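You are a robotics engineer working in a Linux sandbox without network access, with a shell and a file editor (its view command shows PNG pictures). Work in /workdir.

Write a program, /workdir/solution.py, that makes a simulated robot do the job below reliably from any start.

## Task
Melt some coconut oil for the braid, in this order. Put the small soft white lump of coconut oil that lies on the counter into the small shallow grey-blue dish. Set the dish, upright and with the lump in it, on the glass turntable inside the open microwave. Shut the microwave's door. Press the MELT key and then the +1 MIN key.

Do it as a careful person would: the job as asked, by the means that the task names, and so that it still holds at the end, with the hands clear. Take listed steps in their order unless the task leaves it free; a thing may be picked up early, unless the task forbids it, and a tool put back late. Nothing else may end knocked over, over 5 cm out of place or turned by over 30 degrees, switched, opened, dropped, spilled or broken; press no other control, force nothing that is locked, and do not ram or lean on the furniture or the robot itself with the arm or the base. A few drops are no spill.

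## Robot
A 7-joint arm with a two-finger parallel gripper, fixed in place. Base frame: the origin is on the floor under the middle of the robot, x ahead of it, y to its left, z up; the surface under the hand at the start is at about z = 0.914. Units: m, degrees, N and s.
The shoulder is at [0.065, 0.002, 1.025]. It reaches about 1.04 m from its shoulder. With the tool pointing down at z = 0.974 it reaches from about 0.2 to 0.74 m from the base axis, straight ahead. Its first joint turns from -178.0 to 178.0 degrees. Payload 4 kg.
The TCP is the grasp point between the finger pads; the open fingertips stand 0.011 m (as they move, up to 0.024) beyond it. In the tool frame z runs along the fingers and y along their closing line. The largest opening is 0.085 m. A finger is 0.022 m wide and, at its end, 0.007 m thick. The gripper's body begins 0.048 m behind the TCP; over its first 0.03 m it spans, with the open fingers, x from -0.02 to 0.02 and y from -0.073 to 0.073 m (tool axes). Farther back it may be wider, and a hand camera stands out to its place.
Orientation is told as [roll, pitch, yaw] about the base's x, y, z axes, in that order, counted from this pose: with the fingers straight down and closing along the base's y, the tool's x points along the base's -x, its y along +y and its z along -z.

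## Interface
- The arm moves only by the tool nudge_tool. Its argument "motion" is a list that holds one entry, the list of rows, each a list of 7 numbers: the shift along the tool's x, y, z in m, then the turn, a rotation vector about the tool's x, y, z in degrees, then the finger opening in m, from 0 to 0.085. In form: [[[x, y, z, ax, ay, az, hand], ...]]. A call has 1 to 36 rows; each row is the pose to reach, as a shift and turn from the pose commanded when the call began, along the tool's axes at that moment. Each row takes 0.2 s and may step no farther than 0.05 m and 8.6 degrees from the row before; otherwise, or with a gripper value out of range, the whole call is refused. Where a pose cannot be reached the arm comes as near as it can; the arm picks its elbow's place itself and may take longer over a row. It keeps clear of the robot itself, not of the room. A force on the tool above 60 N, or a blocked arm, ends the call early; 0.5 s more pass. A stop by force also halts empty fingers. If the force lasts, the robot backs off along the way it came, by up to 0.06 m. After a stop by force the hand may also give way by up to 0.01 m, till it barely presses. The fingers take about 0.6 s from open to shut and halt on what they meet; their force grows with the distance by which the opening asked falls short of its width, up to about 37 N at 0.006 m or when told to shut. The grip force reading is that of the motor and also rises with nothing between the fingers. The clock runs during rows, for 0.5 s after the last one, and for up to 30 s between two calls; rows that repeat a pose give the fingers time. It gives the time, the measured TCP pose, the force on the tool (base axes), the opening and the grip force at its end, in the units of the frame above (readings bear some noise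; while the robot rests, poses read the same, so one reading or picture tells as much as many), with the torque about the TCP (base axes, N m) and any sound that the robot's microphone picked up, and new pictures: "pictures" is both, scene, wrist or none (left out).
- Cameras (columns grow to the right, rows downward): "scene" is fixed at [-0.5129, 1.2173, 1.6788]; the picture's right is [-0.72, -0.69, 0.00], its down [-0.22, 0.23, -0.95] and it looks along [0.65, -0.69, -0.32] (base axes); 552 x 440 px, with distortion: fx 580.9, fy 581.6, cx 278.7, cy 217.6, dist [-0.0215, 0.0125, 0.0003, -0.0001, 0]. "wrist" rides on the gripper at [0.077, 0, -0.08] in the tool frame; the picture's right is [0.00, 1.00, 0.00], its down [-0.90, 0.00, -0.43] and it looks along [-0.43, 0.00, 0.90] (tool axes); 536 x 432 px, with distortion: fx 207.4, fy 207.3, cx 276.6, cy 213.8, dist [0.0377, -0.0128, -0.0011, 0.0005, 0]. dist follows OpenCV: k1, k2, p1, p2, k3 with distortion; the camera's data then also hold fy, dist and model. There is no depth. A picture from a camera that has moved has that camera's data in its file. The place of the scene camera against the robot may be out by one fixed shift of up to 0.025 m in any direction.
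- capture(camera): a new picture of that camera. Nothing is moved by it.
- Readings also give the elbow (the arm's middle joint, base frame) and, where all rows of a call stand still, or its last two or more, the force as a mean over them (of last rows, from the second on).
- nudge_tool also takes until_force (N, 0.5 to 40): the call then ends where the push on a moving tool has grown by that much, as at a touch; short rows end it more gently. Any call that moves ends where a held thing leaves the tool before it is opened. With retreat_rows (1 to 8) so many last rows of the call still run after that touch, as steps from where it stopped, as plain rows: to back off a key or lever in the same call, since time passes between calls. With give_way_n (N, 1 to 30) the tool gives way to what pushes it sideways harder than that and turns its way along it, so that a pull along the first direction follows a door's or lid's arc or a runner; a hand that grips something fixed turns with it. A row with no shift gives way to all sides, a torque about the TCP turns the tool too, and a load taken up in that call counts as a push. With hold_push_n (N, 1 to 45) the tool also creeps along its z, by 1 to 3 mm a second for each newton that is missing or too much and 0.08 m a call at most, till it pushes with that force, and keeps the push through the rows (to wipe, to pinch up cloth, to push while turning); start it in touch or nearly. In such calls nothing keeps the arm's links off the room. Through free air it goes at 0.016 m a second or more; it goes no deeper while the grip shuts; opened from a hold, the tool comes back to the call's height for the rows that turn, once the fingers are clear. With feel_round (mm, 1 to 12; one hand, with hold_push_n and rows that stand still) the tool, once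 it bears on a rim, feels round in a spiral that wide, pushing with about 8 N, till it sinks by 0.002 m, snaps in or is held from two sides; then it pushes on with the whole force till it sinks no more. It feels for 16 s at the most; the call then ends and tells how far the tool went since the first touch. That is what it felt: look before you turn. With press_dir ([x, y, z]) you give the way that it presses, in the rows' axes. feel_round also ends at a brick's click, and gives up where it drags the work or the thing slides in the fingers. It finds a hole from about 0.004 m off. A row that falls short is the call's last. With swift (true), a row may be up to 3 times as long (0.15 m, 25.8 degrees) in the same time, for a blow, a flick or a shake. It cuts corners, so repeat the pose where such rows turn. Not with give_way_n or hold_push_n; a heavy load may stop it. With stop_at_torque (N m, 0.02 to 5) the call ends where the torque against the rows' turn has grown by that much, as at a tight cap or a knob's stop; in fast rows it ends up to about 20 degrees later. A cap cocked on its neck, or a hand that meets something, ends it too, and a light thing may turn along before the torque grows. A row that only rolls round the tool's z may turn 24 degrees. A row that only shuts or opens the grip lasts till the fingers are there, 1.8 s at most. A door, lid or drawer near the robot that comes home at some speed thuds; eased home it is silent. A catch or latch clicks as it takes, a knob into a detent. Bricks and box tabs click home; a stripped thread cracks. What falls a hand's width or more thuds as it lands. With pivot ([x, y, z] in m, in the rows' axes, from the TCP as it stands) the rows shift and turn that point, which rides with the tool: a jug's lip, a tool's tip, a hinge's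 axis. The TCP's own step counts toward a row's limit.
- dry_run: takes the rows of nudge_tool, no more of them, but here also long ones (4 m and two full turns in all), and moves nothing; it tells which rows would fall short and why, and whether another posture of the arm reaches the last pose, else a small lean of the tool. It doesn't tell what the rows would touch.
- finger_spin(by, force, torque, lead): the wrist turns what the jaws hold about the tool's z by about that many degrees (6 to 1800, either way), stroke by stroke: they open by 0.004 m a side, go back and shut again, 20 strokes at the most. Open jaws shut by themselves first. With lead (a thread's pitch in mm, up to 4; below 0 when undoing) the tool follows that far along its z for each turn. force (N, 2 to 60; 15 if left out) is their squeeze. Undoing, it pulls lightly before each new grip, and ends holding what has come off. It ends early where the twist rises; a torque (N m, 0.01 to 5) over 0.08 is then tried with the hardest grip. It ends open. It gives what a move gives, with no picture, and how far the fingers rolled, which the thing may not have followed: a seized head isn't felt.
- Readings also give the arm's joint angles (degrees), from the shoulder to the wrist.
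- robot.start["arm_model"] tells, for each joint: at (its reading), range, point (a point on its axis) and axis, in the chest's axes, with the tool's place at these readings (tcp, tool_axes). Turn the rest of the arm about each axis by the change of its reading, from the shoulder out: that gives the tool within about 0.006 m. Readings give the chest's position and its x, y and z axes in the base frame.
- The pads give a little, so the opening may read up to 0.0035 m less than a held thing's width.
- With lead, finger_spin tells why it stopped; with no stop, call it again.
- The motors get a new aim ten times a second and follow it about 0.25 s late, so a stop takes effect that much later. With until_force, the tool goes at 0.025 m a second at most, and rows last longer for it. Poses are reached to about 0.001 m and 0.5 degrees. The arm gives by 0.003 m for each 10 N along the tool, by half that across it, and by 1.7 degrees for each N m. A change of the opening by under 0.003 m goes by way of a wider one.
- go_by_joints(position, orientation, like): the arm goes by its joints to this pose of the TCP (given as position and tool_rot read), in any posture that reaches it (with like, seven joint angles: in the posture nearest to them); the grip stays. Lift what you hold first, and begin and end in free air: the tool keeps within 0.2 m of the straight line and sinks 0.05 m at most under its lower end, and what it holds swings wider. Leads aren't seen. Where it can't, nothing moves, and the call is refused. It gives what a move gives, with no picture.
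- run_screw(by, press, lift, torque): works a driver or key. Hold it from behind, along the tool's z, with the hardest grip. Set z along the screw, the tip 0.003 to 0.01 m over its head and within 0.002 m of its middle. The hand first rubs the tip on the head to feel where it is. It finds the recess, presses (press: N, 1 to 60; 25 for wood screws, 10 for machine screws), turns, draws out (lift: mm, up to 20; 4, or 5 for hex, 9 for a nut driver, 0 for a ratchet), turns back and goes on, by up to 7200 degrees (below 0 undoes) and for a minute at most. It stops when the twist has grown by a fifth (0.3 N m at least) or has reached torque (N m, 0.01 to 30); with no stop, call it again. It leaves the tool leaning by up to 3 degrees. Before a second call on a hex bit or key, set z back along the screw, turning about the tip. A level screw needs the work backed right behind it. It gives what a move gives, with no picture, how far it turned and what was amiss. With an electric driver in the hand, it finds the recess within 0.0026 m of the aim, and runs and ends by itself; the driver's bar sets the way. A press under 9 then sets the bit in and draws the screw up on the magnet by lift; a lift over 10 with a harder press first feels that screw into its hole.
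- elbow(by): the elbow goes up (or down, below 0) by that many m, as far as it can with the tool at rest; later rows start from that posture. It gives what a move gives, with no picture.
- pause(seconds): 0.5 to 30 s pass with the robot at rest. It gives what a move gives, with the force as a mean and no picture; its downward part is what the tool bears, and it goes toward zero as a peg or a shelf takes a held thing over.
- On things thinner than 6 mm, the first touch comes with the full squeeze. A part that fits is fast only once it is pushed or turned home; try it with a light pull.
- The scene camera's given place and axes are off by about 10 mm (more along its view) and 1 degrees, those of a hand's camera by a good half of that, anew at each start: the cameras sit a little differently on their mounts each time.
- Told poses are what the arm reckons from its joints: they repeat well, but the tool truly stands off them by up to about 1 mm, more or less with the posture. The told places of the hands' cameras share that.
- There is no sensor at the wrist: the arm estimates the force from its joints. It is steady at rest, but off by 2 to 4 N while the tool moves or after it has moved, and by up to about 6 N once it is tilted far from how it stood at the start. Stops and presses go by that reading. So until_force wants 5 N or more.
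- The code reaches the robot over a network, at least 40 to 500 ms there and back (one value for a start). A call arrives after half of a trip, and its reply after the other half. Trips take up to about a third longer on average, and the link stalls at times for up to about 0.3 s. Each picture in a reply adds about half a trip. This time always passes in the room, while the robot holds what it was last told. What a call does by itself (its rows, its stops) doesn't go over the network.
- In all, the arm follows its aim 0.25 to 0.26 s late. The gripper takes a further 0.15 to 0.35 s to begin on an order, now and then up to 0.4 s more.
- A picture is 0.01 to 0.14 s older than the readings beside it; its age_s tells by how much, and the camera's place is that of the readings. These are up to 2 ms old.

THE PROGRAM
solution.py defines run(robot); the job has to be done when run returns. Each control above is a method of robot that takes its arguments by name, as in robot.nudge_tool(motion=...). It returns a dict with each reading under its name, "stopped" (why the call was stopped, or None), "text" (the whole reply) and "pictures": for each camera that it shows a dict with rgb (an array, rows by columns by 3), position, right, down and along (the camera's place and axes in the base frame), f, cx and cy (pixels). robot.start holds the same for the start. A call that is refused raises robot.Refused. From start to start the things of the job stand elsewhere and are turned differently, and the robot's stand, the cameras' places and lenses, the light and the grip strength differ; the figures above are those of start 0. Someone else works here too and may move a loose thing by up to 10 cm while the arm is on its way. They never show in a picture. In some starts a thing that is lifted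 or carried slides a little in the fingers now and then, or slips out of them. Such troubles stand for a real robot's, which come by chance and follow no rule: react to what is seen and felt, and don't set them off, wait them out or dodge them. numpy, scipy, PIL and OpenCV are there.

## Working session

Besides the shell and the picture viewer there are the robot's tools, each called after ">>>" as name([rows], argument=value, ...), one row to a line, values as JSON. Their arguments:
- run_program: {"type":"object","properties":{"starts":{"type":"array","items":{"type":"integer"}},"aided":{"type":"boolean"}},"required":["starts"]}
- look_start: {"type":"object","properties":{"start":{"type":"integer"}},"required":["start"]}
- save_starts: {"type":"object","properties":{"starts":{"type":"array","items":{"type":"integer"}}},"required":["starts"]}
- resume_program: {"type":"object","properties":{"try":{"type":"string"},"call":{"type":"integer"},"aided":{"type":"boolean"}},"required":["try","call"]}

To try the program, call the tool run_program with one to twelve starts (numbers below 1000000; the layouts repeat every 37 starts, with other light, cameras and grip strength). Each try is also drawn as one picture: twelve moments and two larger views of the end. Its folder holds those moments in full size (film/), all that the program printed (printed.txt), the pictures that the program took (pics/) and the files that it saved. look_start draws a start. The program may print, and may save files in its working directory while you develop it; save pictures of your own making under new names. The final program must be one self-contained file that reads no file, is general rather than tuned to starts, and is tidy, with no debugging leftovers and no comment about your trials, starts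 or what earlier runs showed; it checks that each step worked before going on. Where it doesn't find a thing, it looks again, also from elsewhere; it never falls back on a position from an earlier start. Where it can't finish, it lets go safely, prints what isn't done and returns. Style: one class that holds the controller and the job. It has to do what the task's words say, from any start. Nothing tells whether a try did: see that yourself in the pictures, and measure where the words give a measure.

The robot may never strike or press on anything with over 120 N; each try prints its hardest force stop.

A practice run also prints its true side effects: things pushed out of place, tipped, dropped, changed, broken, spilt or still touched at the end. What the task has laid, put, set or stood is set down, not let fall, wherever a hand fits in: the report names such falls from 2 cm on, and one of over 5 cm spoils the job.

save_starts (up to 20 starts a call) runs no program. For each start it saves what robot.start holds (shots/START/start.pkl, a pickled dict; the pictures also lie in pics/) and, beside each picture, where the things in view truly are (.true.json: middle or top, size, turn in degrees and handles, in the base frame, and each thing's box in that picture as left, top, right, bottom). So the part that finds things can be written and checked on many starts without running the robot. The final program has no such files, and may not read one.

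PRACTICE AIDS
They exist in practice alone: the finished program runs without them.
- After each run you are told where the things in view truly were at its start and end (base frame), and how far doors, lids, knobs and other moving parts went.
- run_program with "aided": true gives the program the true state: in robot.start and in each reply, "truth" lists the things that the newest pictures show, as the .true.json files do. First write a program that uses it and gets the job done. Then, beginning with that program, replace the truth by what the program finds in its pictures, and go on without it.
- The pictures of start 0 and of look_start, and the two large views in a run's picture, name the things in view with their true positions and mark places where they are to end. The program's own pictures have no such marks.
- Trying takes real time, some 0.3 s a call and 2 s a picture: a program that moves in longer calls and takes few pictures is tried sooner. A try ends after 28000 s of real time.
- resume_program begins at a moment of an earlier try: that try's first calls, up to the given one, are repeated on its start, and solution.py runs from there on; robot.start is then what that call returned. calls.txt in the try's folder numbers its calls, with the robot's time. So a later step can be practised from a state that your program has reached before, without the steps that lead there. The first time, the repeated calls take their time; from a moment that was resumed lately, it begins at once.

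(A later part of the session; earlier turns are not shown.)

```bash
cd /workdir && cat dev/core.py | sed -n 1,450p
```

```text
"""Melt coconut oil: lump into the dish, dish into the microwave, door shut, MELT, +1 MIN.

Everything is found with the wrist camera. Once the microwave is found, all poses are in its
frame: the origin is on the floor under the door's hinge, x points into the cavity, y to the
left and z up. Lengths are in metres, angles in degrees and forces in newtons.
"""
from itertools import product
from types import SimpleNamespace

import cv2
import numpy as np
from scipy.ndimage import map_coordinates
from scipy.optimize import least_squares
from scipy.spatial.transform import Rotation

UP = np.array([0.0, 0.0, 1.0])
COUNTER = 0.914

# The arm and the hand.
TOOL_DOWN = np.diag([-1.0, 1.0, -1.0])
SHOULDER = np.array([0.06, 0.0, 1.025])
UPPER_ARM, FOREARM, HAND = 0.4208, 0.3143, 0.3095
OPEN = 0.085
TIP_EDGE = np.array([0.011, 0.0, 0.024])
WRIST_DOWN, WRIST_UP = 1, -1
HAND_BALLS = np.array(  # x, y, z and radius in the tool frame
    [(0, side * y, z, r) for side in (-1, 1) for y, z, r in
     ((0.01, 0.012, 0.016), (0.02, -0.02, 0.022), (0.04, -0.06, 0.024), (0.042, -0.095, 0.024))]
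    + [(0.062, y, -0.16, 0.018) for y in (-0.033, 0, 0.033)]
    + [(0, 0, z, 0.039) for z in (-0.13, -0.16, -0.19, -0.22, -0.25)]
    + [(0.08, 0, -0.111, 0.021), (-0.04, 0, -0.095, 0.02), (0, 0, -HAND, 0.06)])

# The microwave, in its own frame.
MOUTH = np.array([[0.0195, -0.012, 1.156], [0.0195, -0.345, 1.156],
                  [0.0195, -0.345, 0.949], [0.0195, -0.012, 0.949]])
CASING = np.array([  # low and high corners of its walls, panel, roof and floor
    [[0.019, -0.011, COUNTER], [0.34, 0.012, 1.185]],
    [[0.019, -0.442, COUNTER], [0.34, -0.345, 1.185]],
    [[-0.014, -0.442, COUNTER], [0.02, -0.365, 1.185]],
    [[0.019, -0.442, 1.154], [0.34, 0.012, 1.185]],
    [[0.019, -0.442, COUNTER], [0.34, 0.012, 0.946]]])
TURNTABLE = np.array([0.165, -0.178, 0.96])
DOOR_WIDTH, DOOR_OUTSIDE, DOOR_INSIDE, DOOR_BOTTOM, DOOR_TOP = 0.362, 0.011, -0.019, 0.93, 1.182
DISPLAY = np.array([-0.0125, -0.4067, 1.1205])
MELT_KEY = np.array([-0.0137, -0.4245, 1.064])
MINUTE_KEY = np.array([-0.0137, -0.4245, 1.05])

# The dish, the lump and the way they are held.
DISH_RADIUS, DISH_HEIGHT, DISH_FLOOR = 0.0423, 0.03, 0.007
PINCH_PITCH, WALL_SLOPE, PINCH_DEPTH, PINCH_OPENING = 22, 77, 0.015, 0.02
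LUMP_HEIGHT, LUMP_LIFT = 0.016, 0.043


def turn(yaw):
    return Rotation.from_euler("z", yaw, degrees=True).as_matrix()


def level(heading):
    return turn(heading)[:, 0]


def bearing(vector):
    return np.degrees(np.arctan2(vector[1], vector[0]))


def wrap(angle, period=360):
    return (angle + period / 2) % period - period / 2


def aim(heading, pitch, roll=0):
    """Tool axes for fingers that point along heading, pitch below level, the camera on top."""
    angles = [heading, 90 + pitch, 180 + roll]
    return Rotation.from_euler("ZYZ", angles, degrees=True).as_matrix()


def finger_reach(gap):
    """How far the fingertips stand beyond the TCP at this opening."""
    return np.sqrt(0.057 ** 2 - (gap / 2 - 0.006) ** 2) - 0.033


class OilMelter:
    """The robot's controller and the job."""

    def __init__(self, robot):
        self.robot = robot
        self.reading = robot.start
        self.opening = OPEN
        self.origin, self.axes = np.zeros(3), np.eye(3)
        self.mount = np.zeros(6)
        picture, tool = robot.capture(camera="wrist")["pictures"]["wrist"], self.tool
        self.lens = tool.T @ (picture["position"] - self.position)
        self.lens_axes = tool.T @ self.picture_axes(picture)
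        self.door = None
        self.lump = self.dish = None

    # ------------------------------------------------------------------ the arm

    @property
    def position(self):
        return self.axes.T @ (np.array(self.reading["position"]) - self.origin)

    @property
    def tool(self):
        turned = Rotation.from_euler("xyz", self.reading["tool_rot"], degrees=True)
        return self.axes.T @ turned.as_matrix() @ TOOL_DOWN

    @property
    def holding(self):
        return self.reading["grip_force"] > 0.7 and self.reading["finger_gap"] > 0.002

    @property
    def shoulder(self):
        return self.axes.T @ (SHOULDER - self.origin)

    def posture(self, position, tool, wrist):
        """Joint angles for a pose with the elbow up, and the wrist's distance from the shoulder."""
        arm = self.axes @ (position - HAND * tool[:, 2] - self.shoulder)
        span = np.linalg.norm(arm)
        bend = np.arccos(np.clip(
            (span ** 2 - UPPER_ARM ** 2 - FOREARM ** 2) / (2 * UPPER_ARM * FOREARM), -1, 1))
        swing = np.arctan2(arm[1], arm[0])
        lean = np.arccos(arm[2] / span) - np.arctan2(
            FOREARM * np.sin(bend), UPPER_ARM + FOREARM * np.cos(bend))
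        forearm = Rotation.from_euler("ZY", [swing, lean + bend]).as_matrix()
        hand = forearm.T @ self.axes @ tool @ turn(180)
        twist = np.arctan2(wrist * hand[1, 2], wrist * hand[0, 2])
        spin = np.arctan2(wrist * hand[2, 1], -wrist * hand[2, 0])
        flex = wrist * np.arccos(np.clip(hand[2, 2], -1, 1))
        return np.degrees([swing, lean, 0, bend, -twist, flex, -spin]), span

    def ease(self, position, tool, wrist):
        """Room left to the nearest limit of the arm, in degrees or steps of 2 mm of reach."""
        joints, span = self.posture(position, tool, wrist)
        return min(145 - joints[3], 117 - abs(joints[5]), 170 - abs(joints[4]),
                   170 - abs(joints[6]), (0.73 - span) / 0.002)

    def clearance(self, position, tool):
        """Distance of the hand from the microwave and its door."""
        balls = position + HAND_BALLS[:, :3] @ tool.T
        door = np.array([[-DOOR_OUTSIDE, -DOOR_WIDTH, COUNTER], [-DOOR_INSIDE, 0, DOOR_TOP]])
        boxes = [(balls, box) for box in CASING] + [(balls @ turn(-self.door), door)]
        return min((np.linalg.norm(points - np.clip(points, *box), axis=1)
                    - HAND_BALLS[:, 3]).min() for points, box in boxes)

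    def send(self, poses, **options):
        """Run poses as rows and tell why the arm stopped early, if it did."""
        for first in range(0, len(poses), 36):
            here, tool = self.position, self.tool
            rows = [[*(tool.T @ (position - here)),
                     *Rotation.from_matrix(tool.T @ axes).as_rotvec(degrees=True), self.opening]
                    for position, axes in poses[first:first + 36]]
            self.reading = self.robot.nudge_tool(
                motion=[np.array(rows).tolist()], pictures="none", **options)
            if self.reading["stopped"]:
                return self.reading["stopped"]
        return None

    def glide(self, way, step=0.04, **options):
        """Go through the poses of way with a soft start and end; tell why it stopped early."""
        way = [(self.position, self.tool), *way]
        legs = [(end - start, Rotation.from_matrix(before.T @ after).as_rotvec())
                for (start, before), (end, after) in zip(way, way[1:])]
        turn_step = np.radians(min(7.0, 250 * step))
        marks = np.cumsum([0] + [max(np.linalg.norm(shift) / step,
                                     np.linalg.norm(twist) / turn_step, 1e-6)
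                                 for shift, twist in legs])
        count = np.arange(int(np.ceil(marks[-1])) + 2)
        speeds = np.minimum(1, np.minimum(count + 1, count[::-1] + 1) / 3)
        poses = []
        for mark in np.cumsum(speeds) * marks[-1] / speeds.sum():
            leg = min(np.searchsorted(marks, mark), len(legs)) - 1
            part = (mark - marks[leg]) / (marks[leg + 1] - marks[leg])
            (start, before), (shift, twist) = way[leg], legs[leg]
            poses.append((start + part * shift,
                          before @ Rotation.from_rotvec(part * twist).as_matrix()))
        return self.send(poses + [way[-1]] * 2, **options)

    def move(self, *way, step=0.04):
        """Go through free air; it is an error if the arm does not get there."""
        stopped = self.glide(way, step)
        if stopped or np.linalg.norm(self.position - way[-1][0]) > 0.015:
            raise RuntimeError(f"the arm did not reach its place ({stopped or 'out of reach'})")

    def settle(self, position, tool):
        """Take out what is left of the error of the last move."""
        for _ in range(3):
            if np.linalg.norm(self.position - position) < 0.0008:
                break
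            self.send([(position, tool)] * 3)

    def fingers(self, opening):
        self.opening = float(np.clip(opening, 0, OPEN))
        return self.send([(self.position, self.tool)] * 4)

    def by_joints(self, position, tool, wrist):
        angles = Rotation.from_matrix(self.axes @ tool @ TOOL_DOWN).as_euler("xyz", degrees=True)
        try:
            self.reading = self.robot.go_by_joints(
                position=(self.origin + self.axes @ position).tolist(),
                orientation=angles.tolist(), like=self.posture(position, tool, wrist)[0].tolist())
        except self.robot.Refused:
            return False
        return not self.reading["stopped"]

    def unfold(self):
        """From any start, come to the plain posture: elbow up, camera on top."""
        ready = np.array([0.42, 0.0, 1.32]), aim(0, 35)
        self.move((np.array([0.42, 0.0, 1.25]), self.tool))
        if self.by_joints(*ready, WRIST_DOWN):
            return
        for heading in (90, -90, 0):
            if (self.by_joints(self.position, aim(heading, 80), WRIST_DOWN)
                    and self.by_joints(*ready, WRIST_DOWN)):
                return
        raise RuntimeError("the arm found no way into its working posture")

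    def neutral(self, wrist):
        """A pose high over the counter in which the wrist is nearly straight."""
        heading = bearing(np.array([-0.45, -0.35, 0]) - self.shoulder)
        tool = aim(heading, 3 + 20 * wrist)
        return self.shoulder + 0.22 * level(heading) + 0.395 * UP + HAND * tool[:, 2], tool

    def bend_wrist(self, wrist):
        """Bend the wrist down for work from above, or up for work from the front."""
        now = WRIST_DOWN if self.reading["joint angles"][5] > 0 else WRIST_UP
        if now == wrist:
            return
        here = self.position
        self.move((here + max(0, 1.12 - here[2]) * UP, self.tool), self.neutral(now))
        if not (self.by_joints(*self.neutral(wrist), wrist)
                or self.by_joints(*self.neutral(now), now)
                and self.by_joints(*self.neutral(wrist), wrist)):
            raise RuntimeError("the wrist could not be bent the other way")

    def overhead(self, point, heading):
        """Tool axes for work from above at point, leaning outward as far as the reach needs."""
        sideways = level(bearing(point - self.shoulder) - 90)
        for lean in range(0, 45, 5):
            tool = Rotation.from_rotvec(lean * sideways, degrees=True).as_matrix() @ aim(heading, 90)
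            if self.posture(point, tool, WRIST_DOWN)[1] < 0.7:
                break
        return tool

    def free_heading(self, point, headings):
        """The first of the headings at which the hand has room above point."""
        return max(headings, key=lambda heading: min(
            0.03, self.clearance(point, self.overhead(point, heading))))

    # --------------------------------------------------------------- the camera

    @staticmethod
    def picture_axes(picture):
        columns = np.column_stack([picture[name] for name in ("right", "down", "along")])
        return Rotation.from_matrix(columns).as_matrix()

    def look(self):
        return self.view_of(self.robot.capture(camera="wrist")["pictures"]["wrist"],
                            self.reading["finger_gap"])

    def view_of(self, picture, gap):
        """A picture with its camera, and how pale and how white each pixel is."""
        rgb = cv2.GaussianBlur(np.asarray(picture["rgb"], np.float32), (0, 0), 0.7)
        view = SimpleNamespace(
            rgb=rgb, white=rgb.min(axis=2), pale=rgb.min(axis=2) / (rgb.max(axis=2) + 25),
            position=np.array(picture["position"]), axes=self.picture_axes(picture),
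            matrix=np.array([[picture["f"], 0, picture["cx"]],
                             [0, picture.get("fy", picture["f"]), picture["cy"]], [0, 0, 1]]),
            dist=np.array(picture.get("dist", np.zeros(5)), float))
        view.free = self.not_hand(view, gap)
        return view

    def not_hand(self, view, gap):
        """A mask of the pixels that the gripper does not cover."""
        half, tip = gap / 2, finger_reach(gap)
        finger = [(0.012, half, half + 0.009, tip + 0.001), (0.012, half, half + 0.018, tip - 0.012),
                  (0.012, half, half + 0.018, tip - 0.04)]
        links = [(0.019, half - 0.003, half + 0.03, tip - 0.038), (0.02, 0, 0.075, -0.075)]
        palm = [(0.022, 0, 0.035, -0.046), (0.03, 0, 0.04, -0.08)]
        lens = self.lens + self.lens_axes @ self.mount[:3]
        axes = self.lens_axes @ Rotation.from_rotvec(self.mount[3:]).as_matrix()
        hand = np.zeros(view.white.shape, np.uint8)
        for part, side in product((finger, links, palm), (-1, 1)):
            corners = np.array([(sign * x, side * y, z) for x, *ys, z in part
                                for y in ys for sign in (-1, 1)])
            seen = (corners - lens) @ axes @ view.matrix.T
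            cv2.fillConvexPoly(hand, cv2.convexHull((seen[:, :2] / seen[:, 2:]).astype(np.int32)), 1)
        return 1 - cv2.dilate(hand, np.ones((5, 5), np.uint8))

    def camera(self, view):
        """The camera's place and axes, corrected for how it sits on its mount."""
        place = view.position + view.axes @ self.mount[:3] - self.origin
        axes = view.axes @ Rotation.from_rotvec(self.mount[3:]).as_matrix()
        return self.axes.T @ place, self.axes.T @ axes

    def project(self, view, points):
        """Pixels of points; those far outside the field of view come out negative."""
        place, axes = self.camera(view)
        seen = (np.asarray(points) - place) @ axes
        x, y = np.moveaxis(seen[..., :2] / np.maximum(seen[..., 2:], 1e-4), -1, 0)
        square = x * x + y * y
        k1, k2, p1, p2, k3 = view.dist[:5]
        gain = 1 + square * (k1 + square * (k2 + square * k3))
        bent = np.stack([x * gain + 2 * p1 * x * y + p2 * (square + 2 * x * x),
                         y * gain + 2 * p2 * x * y + p1 * (square + 2 * y * y)], axis=-1)
        pixels = bent * view.matrix.diagonal()[:2] + view.matrix[:2, 2]
        return np.where((square < 3.2)[..., None], pixels, -100.0)

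    def rays(self, view, pixels):
        flat = cv2.undistortPoints(np.array(pixels, float).reshape(-1, 1, 2), view.matrix, view.dist)
        return np.column_stack([flat[:, 0], np.ones(len(flat))]) @ self.camera(view)[1].T

    def at_height(self, view, pixels, height):
        place, rays = self.camera(view)[0], self.rays(view, pixels)
        return place + rays * (height - place[2]) / np.minimum(rays[:, 2:], -1e-3)

    @staticmethod
    def read(view, layer, pixels):
        """Values of a layer at pixels, and which of them are neither hidden nor outside."""
        where = np.moveaxis(pixels[..., ::-1], -1, 0)
        return map_coordinates(layer, where, order=1), map_coordinates(view.free, where, order=0) > 0

    def sample(self, view, layer, points):
        return self.read(view, layer, self.project(view, points))

    def view_pose(self, place, target, roll=0):
        """The tool pose that puts the camera at place with target just above the fingers."""
        line = target - place
        pitch = np.degrees(np.arctan2(-line[2], np.hypot(*line[:2])))
        tool = aim(bearing(line), pitch, roll) @ Rotation.from_euler("y", 15, degrees=True).as_matrix()
        return place - tool @ self.lens, tool

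    # ------------------------------------------------------ finding the microwave

    def set_frame(self, x, y, yaw):
        self.origin, self.axes = np.array([x, y, 0.0]), turn(yaw)

    def mouth_outlines(self, view):
        """Four-cornered bright patches, their corners in clockwise order."""
        for threshold in (90, 130, 170):
            bright = cv2.morphologyEx((view.white > threshold).astype(np.uint8), cv2.MORPH_OPEN,
                                      np.ones((3, 3), np.uint8))
            for contour in cv2.findContours(bright, cv2.RETR_LIST, cv2.CHAIN_APPROX_NONE)[0]:
                hull = cv2.convexHull(contour)
                if cv2.contourArea(contour) > max(700, 0.7 * cv2.contourArea(hull)):
                    corners = cv2.approxPolyDP(hull, 0.025 * cv2.arcLength(hull, True), True)
                    if len(corners) == 4:
                        yield corners[:, 0].astype(float)

    def spot_microwave(self, view):
        """Set the frame from a bright patch of the cavity's shape with a green display beside it."""
        def misfit(pose, corners):
            self.set_frame(*pose)
            return (self.project(view, MOUTH) - corners).ravel()

        green = view.rgb[..., 1] - view.rgb[..., 0]
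        around = DISPLAY + np.array(list(product([0], np.linspace(-0.04, 0.04, 21),
                                                 np.linspace(-0.025, 0.025, 13))))
        found = []
        for outline, first in product(list(self.mouth_outlines(view)), range(4)):
            corners = np.roll(outline, first, axis=0)
            self.set_frame(0, 0, 0)
            left, right = self.at_height(view, corners[:2], MOUTH[0, 2])
            if not 0.2 < np.linalg.norm(left - right) < 0.5:
                continue
            fit = least_squares(misfit, [*left[:2], bearing(left - right) - 90], args=(corners,))
            error = np.abs(misfit(fit.x, corners)).max() / np.linalg.norm(corners[0] - corners[2])
            if error < 0.08 and (self.sample(view, green, around)[0] > 12).sum() > 5:
                found.append((error, tuple(fit.x)))
        self.set_frame(*(min(found)[1] if found else (0, 0, 0)))
        return bool(found)

    def mouth_edges(self, view, span):
        """For each side of the cavity's mouth, the pixels where dark turns to bright."""
        offsets = np.arange(-span - 3, span + 3.1, 0.25)
        edges = []
        for start, end in zip(MOUTH, np.roll(MOUTH, -1, axis=0)):
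            points = start + np.linspace(0.08, 0.92, 24)[:, None] * (end - start)
            pixels = self.project(view, points)
            along = self.project(view, points + 0.01 * (end - start)) - pixels
            inward = along[:, ::-1] * [-1, 1] / (np.linalg.norm(along, axis=1)[:, None] + 1e-9)
            lines, seen = self.read(view, view.rgb[..., 1],
                                    pixels[:, None] + offsets[:, None] * inward[:, None])
            found = []
            for pixel, normal, line, clear in zip(pixels, inward, lines, seen):
                at = 12 + np.argmax((line[8:] - line[:-8])[8:-8])
                rise = np.maximum.accumulate(line[at - 12:at + 13])
                if clear[at - 12:at + 13].all() and rise[-1] - rise[0] > 90:
                    middle = np.interp((rise[0] + rise[-1]) / 2, rise, offsets[at - 12:at + 13])
                    found.append(pixel + middle * normal)
            if len(found) > 5:
                edges.append((view, start, end, np.array(found)))
        return edges

    def fit_microwave(self, views):
        """Fit the microwave's place and the camera's mount to the cavity's edges in all views."""
        def misfit(values):
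            self.set_frame(*values[:3])
            self.mount = values[3:9]
            errors = [values[3:6] / 0.005, values[6:9] / 0.01, values[9:] / 0.5]
            for view, start, end, pixels in edges:
                place, axes = self.camera(view)
                normal = np.cross(start - place, end - place)
                normal *= view.matrix[0, 0] / np.linalg.norm((normal @ axes)[:2])
                errors.append(self.rays(view, pixels) @ normal - values[9])
            return np.concatenate(errors)

        values = np.r_[self.origin[:2], bearing(self.axes[:, 0]), self.mount, 0]
        for span, scale in ((20, 3.0), (8, 1.0), (3, 0.7)):
            edges = [edge for view in views for edge in self.mouth_edges(view, span)]
            values = least_squares(misfit, values, loss="soft_l1", f_scale=scale, x_scale="jac").x
            errors = np.abs(misfit(values)[7:])
        return len(edges) >= 3 * len(views) and np.median(errors) < 0.6

    def find_microwave(self):
        """Look round for the open microwave, then measure it and the camera from close by."""
        for heading, reach in ((0, 0.42), (-40, 0.42), (40, 0.42), (65, 0.5), (20, 0.5),
                               (-20, 0.5), (-65, 0.5)):
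            self.set_frame(0, 0, 0)
            self.move(*[(reach * level(angle) + 1.32 * UP, aim(angle, 30))
                        for angle in np.linspace(bearing(self.position), heading, 5)[1:]])
            views = [self.look()]
            if not (self.spot_microwave(views[0]) and self.fit_microwave(views)):
                continue
            for place, roll in (((-0.36, -0.4, 1.32), 0), ((-0.28, -0.19, 1.2), -55),
                                ((-0.25, -0.33, 1.26), -115)):
                self.move(self.view_pose(np.array(place), MOUTH.mean(axis=0), roll))
                views.append(self.look())
                good = self.fit_microwave(views)
                if self.door is None:
                    self.door = self.door_angle(views[-1])
            if good:
                return
            self.move(self.neutral(WRIST_DOWN))
        raise RuntimeError("the open microwave was not found")

    def door_angle(self, view):
        """The opening at which the door's free edge and lower edge best part dark from bright."""
        heights = np.linspace(DOOR_BOTTOM + 0.02, DOOR_TOP - 0.02, 30)[:, None] * UP
        lengths = np.linspace(0.1, DOOR_WIDTH - 0.02, 30)[:, None] * [0, -1, 0]
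        red = np.sqrt(view.rgb[..., 0])

        def contrast(angle):
            axes = turn(-angle)
            beyond = (axes.T @ self.camera(view)[0])[1] < -DOOR_WIDTH
            edge = heights + [-DOOR_OUTSIDE if beyond else -DOOR_INSIDE, -DOOR_WIDTH, 0]
            foot = lengths + [-DOOR_INSIDE, 0, DOOR_BOTTOM]
            total = 0
            for line, outward in ((edge, [-0.003, -0.004, 0]), (foot, [0.003, 0, -0.004])):
                outer, seen = self.sample(view, red, (line + outward) @ axes.T)
                inner, also = self.sample(view, red, (line - outward) @ axes.T)
```

```bash
cd /workdir && cat dev/core.py | sed -n 451,900p
```

```text
                total += np.clip(outer - inner, -4, 4)[seen & also].sum()
            return total

        return max(np.arange(30, 105, 0.5), key=contrast)

    # ---------------------------------------------- finding the dish and the lump

    def rim_fit(self, view, centre):
        """Fit a level circle to the edge of the pale patch round centre."""
        spokes = np.array([level(angle) for angle in range(0, 360, 5)])
        radii = np.arange(0.028, 0.058, 0.0005)
        white = np.sqrt(view.white + 10)
        circle = np.array([*centre[:2], DISH_RADIUS])
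        for slack in (0.01, 0.005, 0.003):
            middle = np.array([*circle[:2], centre[2]])
            lines, seen = self.sample(view, white, middle + radii[:, None] * spokes[:, None])
            drops = (lines[:, :-6] - lines[:, 6:]) * (seen[:, :-6] & seen[:, 6:])
            near = np.abs(radii[3:-3] - circle[2]) < slack
            visible = seen[:, np.abs(radii - circle[2]) < 0.003].all(axis=1)
            sharp = visible & ((drops * near).max(axis=1) > 1.0)
            if sharp.sum() < 18:
                return None
            edge = middle + (radii[3:-3][(drops * near).argmax(axis=1)][:, None] * spokes)[sharp]
            fit = least_squares(
                lambda c: np.r_[np.linalg.norm(edge[:, :2] - c[:2], axis=1) - c[2], c[2] - DISH_RADIUS],
                circle, loss="cauchy", f_scale=0.001)
            circle = fit.x
        on_circle = (np.abs(fit.fun[:-1]) < 0.0015).sum()
        inside, seen = self.sample(view, view.pale, middle + 0.034 * spokes)
        if on_circle < max(18, 0.65 * visible.sum()) or np.median(inside[seen]) < 0.35:
            return None
        return SimpleNamespace(place=np.array([*circle[:2], centre[2] - DISH_HEIGHT]),
                               radius=circle[2], share=on_circle / len(spokes))

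    def dishes(self, view, around, spread):
        """Pale round rims of the dish's size and height near a place, the best first."""
        steps = np.arange(-spread - 0.05, spread + 0.05, 0.002)
        grid = around + DISH_HEIGHT * UP + np.stack(np.meshgrid(steps, steps, [0]), axis=-1)[:, :, 0]
        pale, seen = self.sample(view, view.pale, grid)
        distance = 0.002 * np.hypot(*np.mgrid[-25:26, -25:26])

        def ring_mean(radius):
            ring = (np.abs(distance - radius) < 0.002).astype(np.float32)
            count = cv2.filter2D(seen.astype(np.float32), -1, ring)
            return cv2.filter2D(pale * seen, -1, ring) / np.maximum(count, 0.3 * ring.sum())

        score = ring_mean(DISH_RADIUS - 0.004) - ring_mean(DISH_RADIUS + 0.005)
        found = []
        for _ in range(6):
            row, column = np.unravel_index(score.argmax(), score.shape)
            if score[row, column] < 0.12:
                break
            cv2.circle(score, (int(column), int(row)), 12, 0, -1)
            dish = self.rim_fit(view, grid[row, column])
            if dish and abs(dish.radius - DISH_RADIUS) < 0.003:
                found.append(dish)
        return sorted(found, key=lambda dish: abs(dish.radius - DISH_RADIUS) / 0.006 - dish.share)

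    def lumps(self, view, around, spread):
        """Small, sharply outlined white blocks with bare counter round them, the best first."""
        found = []
        for threshold in (0.22, 0.35, 0.5):
            mask = (view.pale > threshold).astype(np.uint8) * view.free
            for contour in cv2.findContours(mask, cv2.RETR_LIST, cv2.CHAIN_APPROX_NONE)[0]:
                if not 12 < len(contour) < 500:
                    continue
                outline = self.at_height(view, contour, COUNTER + 0.6 * LUMP_HEIGHT)
                flat = (outline[:, :2] - around[:2]).astype(np.float32)
                middle, sides, angle = cv2.minAreaRect(flat)
                if (np.hypot(*middle) > spread or not 0.012 < min(sides) < 0.04
                        or not 0.018 < max(sides) < 0.052
                        or cv2.contourArea(flat) < 0.68 * sides[0] * sides[1]):
                    continue
                centre = np.array([*(around[:2] + middle), outline[0, 2]])
                outward = (outline - centre) / np.linalg.norm(outline - centre, axis=1)[:, None]
                inner = np.median(self.sample(view, view.pale, outline - 0.005 * outward)[0])
                outer, seen = self.sample(view, view.pale, outline + 0.005 * outward)
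                if seen.mean() < 0.6:
                    continue
                contrast = inner - np.percentile(outer[seen], 80)
                if contrast > 0.22:
                    blur = abs(threshold - (inner + np.median(outer[seen])) / 2)
                    found.append(SimpleNamespace(
                        place=np.array([*centre[:2], COUNTER]), width=min(sides), length=max(sides),
                        heading=angle + 90 * (sides[1] > sides[0]), score=contrast - blur))
        return sorted(found, key=lambda lump: -lump.score)

    def holds_lump(self, view, dish):
        return self.lump_in_dish

    def close_look(self, place):
        """A picture from straight above a place on the counter."""
        outward = bearing(place - self.shoulder)
        lens = place + 0.2 * UP
        tool = self.overhead(lens - 0.08 * UP - 0.077 * level(outward), outward)
        self.move((lens - tool @ self.lens, tool))
        return self.look()

    def search(self, finder, hint):
        """Look for a thing at hint, then all over the counter; return it as seen from close by."""
        def confirm(place):
            for _ in range(3):
                view = self.close_look(place)
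                found = finder(view, place, 0.13)
                if not found:
                    return None
                moved, place = np.linalg.norm(found[0].place - place), found[0].place
                if moved < 0.025:
                    found[0].view = view
                    return found[0]
            return None

        self.bend_wrist(WRIST_DOWN)
        thing = None if hint is None else confirm(hint)
        for x, y in ((-0.4, -0.47), (-0.6, -0.5), (-0.25, -0.45), (-0.45, -0.62)):
            if thing:
                break
            target = np.array([x, y + 0.14, COUNTER])
            self.move((self.position + max(0, 1.12 - self.position[2]) * UP, self.tool),
                      self.view_pose(np.array([x, y, 1.32]), target))
            tried = []
            for candidate in finder(self.look(), target, 0.42):
                if not thing and all(np.linalg.norm(candidate.place - old) > 0.03 for old in tried):
                    tried.append(candidate.place)
                    thing = confirm(candidate.place)
        return thing

    # ---------------------------------------------------------------- the lump

    def pick_lump(self, lump):
        """Take the lump across its width with a light squeeze and lift it over the dish's rim."""
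        outward = bearing(lump.place - self.shoulder)
        ahead = outward + wrap(lump.heading - outward, 180)
        heading = self.free_heading(lump.place + 0.03 * UP, [ahead, outward + wrap(ahead + 180 - outward)])
        tool = self.overhead(lump.place + 0.06 * UP, heading)
        grasp = lump.place + 0.004 * UP - finger_reach(lump.width) * tool[:, 2]
        self.opening = lump.width + 0.02
        self.move((grasp + 0.035 * UP, tool))
        again = self.lumps(self.look(), lump.place, 0.006)
        if not again:
            return False
        if self.glide([(grasp, tool)], step=0.008, until_force=8):
            self.move((grasp + 0.05 * UP, tool), step=0.015)
            return False
        self.settle(grasp, tool)
        for squeeze in (0.002, 0.0052, 0.0084):
            self.fingers(lump.width - squeeze)
            if self.reading["grip_force"] > 1.2:
                break
        return not self.glide([(grasp + LUMP_LIFT * UP, tool)], step=0.012) and self.holding

    def lay_lump(self):
        """Carry the lump low to where the dish now is and lay it on the dish's floor."""
        def holding(place, tool):
            return place + 0.004 * UP - finger_reach(self.opening) * tool[:, 2], tool

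        over = LUMP_LIFT * UP
        for _ in range(4):
            outward = bearing(self.dish - self.shoulder)
            heading = self.free_heading(self.dish + 0.04 * UP, (15, 45, 75, 105, 135))
            tool = self.overhead(self.dish + 0.065 * UP, heading)
            if self.glide([holding(self.dish + over, tool)], step=0.025):
                return False
            view = self.look()
            found = self.dishes(view, self.dish, 0.12)
            if found and np.linalg.norm(found[0].place - self.dish) < 0.005 and found[0].share > 0.3:
                self.dish = found[0].place
                break
            for side in (0, 0.08, -0.08):
                if found:
                    break
                spot = self.dish + over - 0.13 * level(outward) + side * level(outward + 90)
                if self.glide([holding(spot, aim(outward, 50))], step=0.025):
                    return False
                found = self.dishes(self.look(), self.dish, 0.2)
            if not found:
                return False
            self.dish = found[0].place
        else:
            return False
        spot = self.dish + [0, 0.003, 0]
        self.glide([holding(spot + over, tool), holding(spot + (DISH_FLOOR + 0.002) * UP, tool)],
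                   step=0.008, until_force=6)
        self.fingers(self.opening + 0.008)
        self.opening += 0.007
        self.move((self.position + 0.004 * UP, self.tool))
        self.move((self.position + 0.05 * UP, self.tool), step=0.015)
        return True

    def give_up_lump(self):
        """Lay down whatever the fingers still hold, and lift them."""
        self.fingers(self.opening + 0.012)
        self.move((self.position + 0.05 * UP, self.tool), step=0.02)

    def fill_dish(self):
        """Bring the lump into the dish; return once it is seen there."""
        for _ in range(7):
            self.opening = OPEN
            dish = self.search(self.dishes, self.dish)
            if dish is None:
                raise RuntimeError("the dish was not found upright on the counter")
            self.dish = dish.place
            if self.holds_lump(dish.view, dish):
                return
            lump = self.search(self.lumps, self.lump)
            if lump is None:
                raise RuntimeError("the lump was not found")
            self.lump = lump.place
            self.lump_in_dish = self.pick_lump(lump) and self.lay_lump()
            if not self.lump_in_dish:
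                self.lump = np.array([*self.position[:2], COUNTER])
                self.give_up_lump()
        raise RuntimeError("the lump could not be brought into the dish")

    # ---------------------------------------------------------------- the dish

    @staticmethod
    def pinch(foot, heading):
        """The pose in which the pads lie along the right-hand wall of a dish standing at foot."""
        slope, pitch = np.radians([WALL_SLOPE, PINCH_PITCH])
        along, down = np.array([1.0, 0, 0]), np.array([0, np.cos(slope), -np.sin(slope)])
        dip = np.arcsin(np.sin(pitch) / np.sin(slope))
        z = np.cos(dip) * along + np.sin(dip) * down
        x = np.sin(dip) * along - np.cos(dip) * down
        corner = ([0, 0.002 - DISH_RADIUS, DISH_HEIGHT] + PINCH_DEPTH * down
                  + PINCH_DEPTH / np.tan(2 * dip) * along)
        swing = turn(heading - bearing(z))
        return (foot + swing @ (corner - TIP_EDGE[2] * z + TIP_EDGE[0] * x),
                swing @ np.column_stack([x, np.cross(z, x), z]))

    def plan_setting(self):
        """The place on the turntable, and the heading, that leave the arm and hand most room."""
        def merit(plan):
            foot, heading = plan
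            pose = self.pinch(foot + 0.012 * UP, heading)
            return (2 * min(self.ease(*pose, WRIST_UP), 6) + min(self.clearance(*pose), 0.012) / 0.0005
                    - np.linalg.norm(foot - TURNTABLE) / 0.005 - abs(heading - 10) / 20)

        return max(((TURNTABLE + [x, y, 0], heading) for x, y, heading in product(
            np.arange(-0.06, 0.001, 0.01), (-0.015, -0.01, -0.005, 0), range(10, 31, 3))), key=merit)

    def plan_pinch(self, porch, last):
        """The heading from which the dish is best taken and carried to the porch."""
        def merit(heading):
            poses = [self.pinch(self.dish + part * (porch - self.dish), heading + part * (last - heading))
                     for part in (0, 0.25, 0.5, 0.75)]
            poses.append(self.hover(*poses[0]))
            return (min(22, *(self.ease(*pose, WRIST_UP) for pose in poses))
                    + min(0.03, *(self.clearance(*pose) for pose in poses)) / 0.001
                    - abs(heading - 25) / 8)

        return max(range(-45, 95, 5), key=merit)

    @staticmethod
    def hover(position, tool, distance=0.045):
        return position + distance * (0.9 * UP - 0.4 * tool[:, 2]), tool

    def take_dish(self, porch, last):
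        """Pinch the dish's wall and lift it a little; return the heading, or None."""
        self.opening = PINCH_OPENING
        self.bend_wrist(WRIST_UP)
        for _ in range(4):
            heading = self.plan_pinch(porch, last)
            grasp, tool = self.pinch(self.dish, heading)
            self.move((grasp + 0.05 * UP - 0.06 * level(heading), tool))
            found = self.dishes(self.look(), self.dish, 0.15)
            if not found:
                return None
            moved, self.dish = np.linalg.norm(found[0].place - self.dish), found[0].place
            if moved > 0.01:
                continue
            grasp, tool = self.pinch(self.dish, heading)
            self.move(self.hover(grasp, tool, 0.028), step=0.02)
            still = self.rim_fit(self.look(), self.dish + DISH_HEIGHT * UP)
            if still is None or np.linalg.norm(still.place - self.dish) > 0.006:
                continue
            if self.glide([(grasp, tool)], step=0.006, until_force=8):
                self.move(self.hover(grasp, tool), step=0.015)
                continue
            self.settle(grasp, tool)
            self.fingers(0)
            if self.reading["finger_gap"] > 0.002:
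                return heading
            self.release_dish()
        return None

    def release_dish(self, rise=0.045):
        self.fingers(PINCH_OPENING)
        self.move(self.hover(self.position, self.tool, rise), step=0.01)

    def carry(self, *way):
        """Carry the dish through places of its foot; tell whether it is still in the fingers."""
        lost = self.glide([self.pinch(foot, heading) for foot, heading in way], step=0.02)
        self.look()
        return not lost and self.reading["finger_gap"] > 0.002

    def load_dish(self):
        """Take the dish to the turntable and set it down there."""
        goal, last = self.plan_setting()
        porch = np.array([-0.065, goal[1], COUNTER])
        heading = self.take_dish(porch, last)
        if heading is None:
            return False
        low, high = 0.015 * UP, (goal[2] - COUNTER + 0.012) * UP
        clear = np.array([min(self.dish[0], porch[0]), *self.dish[1:]])
        if not (self.carry((self.dish + low, heading))
                and self.carry((clear + low, heading), (porch + low, last))
                and self.carry((porch + high, last))
                and self.carry((goal + 0.012 * UP, last))):
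            raise RuntimeError("lost the dish")
        self.glide([self.pinch(goal - 0.002 * UP, last)], step=0.003, until_force=5)
        self.look()
        self.fingers(PINCH_OPENING)
        start, tool = self.position, self.tool
        raised = start + 0.021 * UP - 0.02 * tool[:, 2] * [1, 1, 0]
        self.move((raised, tool), step=0.012)
        self.look()
        self.move((raised - [0.05, 0, 0], tool), step=0.012)
        self.look()
        self.move((raised - [0.16, 0, 0], tool), step=0.012)
        self.opening = OPEN
        self.move(self.view_pose(np.array([-0.1, -0.21, 1.15]), goal))
        self.look()
        return True

    # ------------------------------------------------------ the door and the keys

    @staticmethod
    def door_pose(angle, heading, pitch, gap=0.0):
        """The pose in which the shut fingers touch the outside of the door near its free edge."""
        outward, along = -turn(-angle)[:, 0], -turn(-angle)[:, 1]
        corner = DOOR_WIDTH * along + (DOOR_OUTSIDE + gap) * outward + 1.12 * UP
        slant = heading + angle - 90
        if slant > 0:
            tip = corner + 0.022 * level(heading)
        else:
            tip = corner - (0.022 + 0.02 * min(1, -slant / 60)) * along
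        tool = aim(heading, pitch)
        return tip - tool @ (TIP_EDGE + [0, 0.007, 0]), tool

    def shut_door(self):
        """Hook the door's free edge, swing it round and ease it into its latch."""
        def sweep(plan, angles, gap=0.0):
            first, last, pitch = plan
            return [self.door_pose(angle, last + (first - last) * angle / self.door, pitch, gap)
                    for angle in angles]

        def merit(plan):
            poses = sweep(plan, np.linspace(self.door, 0, 9))
            return (min(20, *(self.ease(*pose, WRIST_UP) for pose in poses))
                    - abs(plan[0] + self.door - 115) / 4 - abs(plan[1] - 15) / 5 - abs(plan[2] - 15) / 5)

        plan = max(product(np.arange(100, 135, 5) - self.door, (-5, 5, 15, 25), (5, 15, 25)), key=merit)
        hook, tool = sweep(plan, [self.door], 0.018)[0]
        behind = hook - 0.06 * tool[:, 2]
        self.opening = 0.0
        self.move((behind + 0.13 * turn(-self.door)[:, 0] + 0.02 * UP, tool), (behind, tool))
        self.move((hook, tool), step=0.015)
        self.move(*sweep(plan, np.linspace(self.door, 8, 37)), step=0.018)
        self.look()
        for force in (15, 25, 35):
            stopped = self.glide(sweep(plan, [5, 2.5, 0]) + sweep(plan, [0], -0.0004 * force - 0.003),
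                                 step=0.003, until_force=force)
            clicked = "click" in str(self.reading.get("heard"))
            self.move(*sweep(plan, [0], 0.07), step=0.02)
            view = self.look()
            if clicked:
                return
        raise RuntimeError("the door did not latch")

    def read_display(self):
        """Face the panel; return the lit digits as a picture and how far they lie from DISPLAY."""
        self.move((DISPLAY + [-0.07, -0.005, -0.065], aim(0, 10)))
        view = self.look()
        across, upward = np.meshgrid(np.arange(0.032, -0.032, -0.00025), np.arange(0.017, -0.017, -0.00025))
        offsets = np.stack([0 * across, across, upward], axis=-1)
        green = self.sample(view, view.rgb[..., 1], DISPLAY + offsets)[0]
        red = self.sample(view, view.rgb[..., 0], DISPLAY + offsets)[0]
        lit = (green > (np.percentile(green, 97) + np.median(green)) / 2) & (green > red)
        if lit.mean() < 0.03:
            raise RuntimeError("the display was not found")
        low, high = np.percentile(offsets[lit], [0.5, 99.5], axis=0)
        return lit, (low + high) / 2

    def press(self, key, before):
        """Press a key with the fingertips' upper edge till the display answers."""
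        tool = aim(0, 30)
        touch = key - tool @ TIP_EDGE
        ready = touch - [0.01, 0, 0]
        for force in (7, 10, 13):
            self.move((ready - [0.01, 0, 0], tool), (ready, tool), step=0.02)
            self.settle(ready, tool)
            self.glide([(touch + [0.008, 0, 0], tool)], step=0.002, until_force=force)
            self.move((ready - [0.01, 0, 0], tool), step=0.015)
            after = self.read_display()[0]
            changed = cv2.erode((before != after).astype(np.uint8), np.ones((5, 5), np.uint8))
            if changed.sum() > 30:
                return after
        raise RuntimeError("the display did not answer the key")

    # ----------------------------------------------------------------- the job

    def run(self):
        self.lump_in_dish = False
        self.unfold()
        self.find_microwave()
        for _ in range(4):
            self.fill_dish()
            if self.load_dish():
                break
        self.shut_door()
        digits, shift = self.read_display()
        digits = self.press(MELT_KEY, digits)
        self.press(MINUTE_KEY, digits)
        self.move((self.position + [-0.08, 0, 0.06], self.tool))


def run(robot):
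    OilMelter(robot).run()
```

```bash
cd /workdir && cat dev/wrap.py; echo ------; cat dev/x1.py; echo ------; cat tmp/off.py; echo -----; cat tmp/tr.sh; ls runs tmp
```

```text
# ---- development wrapper
import pickle, sys, time, traceback
np.set_printoptions(suppress=True, precision=4, linewidth=200)
class Dev(OilMelter):
    def __init__(s, robot):
        s.log=[]; s.truth={}; s.lines=[]; s.low=9; s.tf=None
        super().__init__(robot); s.keep(robot.start)
    def say(s,*a): s.lines.append(f"{s.reading['clock']:6.1f} "+' '.join(str(x) for x in a))
    def keep(s,rep):
        for t in rep.get('truth') or []: s.truth[t['name']]=t
        if s.tf is None and 'microwave door' in s.truth:
            d=s.truth['microwave door']; P=np.array(d['pivot']); yaw=wrap(round((bearing(np.array(d['centre'])-P)-190.3)/45)*45); s.tf=(P,yaw)
    def true(s,n):
        t=s.truth.get(n)
        return None if t is None else s.axes.T@(np.array(t['centre'])-s.origin)
    def look(s):
        rep=s.robot.capture(camera='wrist'); s.keep(rep)
        who='/'.join(f.name for f in traceback.extract_stack()[-4:-1])
        s.log.append(dict(who=who,picture=rep['pictures']['wrist'],reading={k:v for k,v in s.reading.items() if k not in('pictures','truth')},origin=s.origin,axes=s.axes,mount=np.array(s.mount),door=s.door,truth=rep.get('truth'),dish=s.dish,lump=s.lump))
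        s.say('LOOK',len(s.log)-1,who,*([] if not s.truth else ['dish',s.true('melting dish'),s.truth.get('melting dish',{}).get('tilt'),'lump',s.true('coconut oil lump')]))
        return s.view_of(rep['pictures']['wrist'],s.reading['finger_gap'])
    def send(s,poses,**o):
        st=super().send(poses,**o); r=s.reading
        who=[f.name for f in traceback.extract_stack()[:-1] if f.name not in('glide','move','run','traced')][-1]
        s.say('  ',who,len(poses),s.position,'e%.1f'%(1000*np.linalg.norm(s.position-poses[-1][0])),'J',[round(j) for j in r['joint angles']],'el%.2f'%r['elbow'][2],'F',r['wrist_force'],'g',r['finger_gap'],r['grip_force'],r.get('heard',''),(st or '')[:70])
        return st
def trace(name):
    f=getattr(OilMelter,name)
    def show(v):
        if isinstance(v,SimpleNamespace): return {k:show(x) for k,x in vars(v).items() if k!='view'}
        if isinstance(v,(list,tuple)): return [show(x) for x in v[:3]]
        if isinstance(v,np.ndarray) and v.size>9: return '.'
        if isinstance(v,(float,np.floating)): return round(float(v),4)
        return v
    def traced(s,*a,**k):
        t=time.process_time(); r=f(s,*a,**k); extra=''
        if name=='fit_microwave':
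            extra=f'mount {s.mount*[1e3,1e3,1e3,57.3,57.3,57.3]}'
            if s.tf: extra+=f' err {1000*turn(-s.tf[1])@(s.origin+s.axes@MELT_KEY-s.tf[0]-turn(s.tf[1])@MELT_KEY)} yaw {wrap(bearing(s.axes[:,0])-s.tf[1]):.2f}'
        s.say(name,'->',str(show(r)).replace('array',''),extra,'(%.1fs)'%(time.process_time()-t)); return r
    setattr(Dev,name,traced)
for n in ('by_joints spot_microwave fit_microwave door_angle dishes lumps holds_lump lump_in_fingers pick_lump lay_lump plan_setting plan_pinch take_dish carry load_dish read_display lamp_lit dish_in_hand dish_inside lump_marks').split():
    if hasattr(OilMelter,n): trace(n)
def run(robot):
    d=Dev(robot)
    try: d.run()
    except Exception: d.say(traceback.format_exc()); print('EXC',traceback.format_exc()[-400:])
    finally:
        open('trace.txt','w').write('\n'.join(d.lines)+'\n'); pickle.dump(d.log,open('log.pkl','wb'))
------

def run(robot):
    d=Dev(robot); d.set_frame(0.877,-0.66,-90); d.opening=0.0276; d.door=80
    def show(t):
        d.look(); l=d.truth['coconut oil lump']
        print(t,d.position,d.reading['wrist_force'],'lump in tool',1000*d.tool.T@(d.true('coconut oil lump')-d.position),l['top_z'],d.true('melting dish'))
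    p,t=d.position,d.tool; low=np.r_[p[:2],.9514]; show('start')
    d.move((low,t),step=.008); show('low')
    d.glide([(low-.006*UP,t)],step=.003); show('pressed')
    d.move((low+.02*UP,t),step=.008); show('up')
    d.move((low,t),step=.008)
    tw=t@turn(30); d.move((low,tw),step=.02); show('twist')
    d.move((low+.02*UP,tw),step=.008); show('up')
    d.move((low+.006*UP,t),step=.02)
    d.send([(low+.006*UP,t@turn(a)) for a in (22,-2,22,-2,22,0,0)],swift=True); show('shake')
    d.move((low+.02*UP,t),step=.008); show('up')
    pickle.dump(d.log,open('log.pkl','wb'))
------
import sys,pickle,json; sys.path.insert(0,'dev'); sys.path.insert(0,'tmp')
import numpy as np,cv2
from types import SimpleNamespace
import core; from core import *
np.set_printoptions(suppress=True, precision=4, linewidth=200)
START=pickle.load(open('shots/0/start.pkl','rb'))
def job(): return OilMelter(SimpleNamespace(start=START,capture=lambda camera:START))
def at(e):
    j=job(); j.reading=e['reading']; j.origin=e['origin']; j.axes=e['axes']; j.mount=e['mount']; j.door=e['door']; j.dish=e['dish']; j.lump=e['lump']
    return j,j.view_of(e['picture'],e['reading']['finger_gap'])
def log(run): return pickle.load(open(f'runs/{run}/log.pkl','rb'))
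def sheet(ims,cols,out='tmp/a.png',s=1):
    ims=[cv2.resize(np.ascontiguousarray(i),None,fx=s,fy=s,interpolation=cv2.INTER_AREA) for i in ims]; ims+=[np.zeros_like(ims[0])]*(-len(ims)%cols)
    cv2.imwrite(out,np.vstack([np.hstack(ims[i:i+cols]) for i in range(0,len(ims),cols)]))
def tag(im,t):
    im=np.ascontiguousarray(im[...,::-1]).astype(np.uint8); cv2.putText(im,str(t),(3,18),0,.6,(255,255,0),2); return im
def true(j,e,n):
    t=[t for t in e['truth'] or [] if t['name']==n]
    return j.axes.T@(np.array(t[0]['centre'])-j.origin) if t else None
-----
#!/bin/bash
# tr.sh run from to
awk -v a=${2:-0} -v b=${3:-9999} '$1+0>=a && $1+0<=b' runs/$1/trace.txt | sed -e 's/ el[0-9.]*//' -e 's/  */ /g' -e 's/(0\.[0-9]s)//' -e "s/'//g" -e 's/[a-z_]*\/traced\///' -e 's/stopped in row/st/' -e 's/the force on the tool changed by.*/FORCE/'| cut -c1-${4:-175}
runs:
003_start10
004_start13
004_start24
005_start17
006_start17
007_start17
008_start17
009_start0
009_start10
009_start2
010_start0
011_start0
012_start0
013_start11
013_start12
013_start13
013_start2
013_start27
013_start3
013_start35
013_start7
014_start12
015_start0
015_start1
015_start3
016_start35

tmp:
E.pkl
a.png
b.png
b1.py
c1.py
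d1.py
geo.py
k1.py
m1.py
m2.py
m3.py
m4.py
mont.py
off.py
s0.png
s1.png
s2.png
s3.png
t1.py
t2.py
tab.py
tab2.py
tr.sh
v.py
w0.png
w1.png
w2.png
w3.png
```

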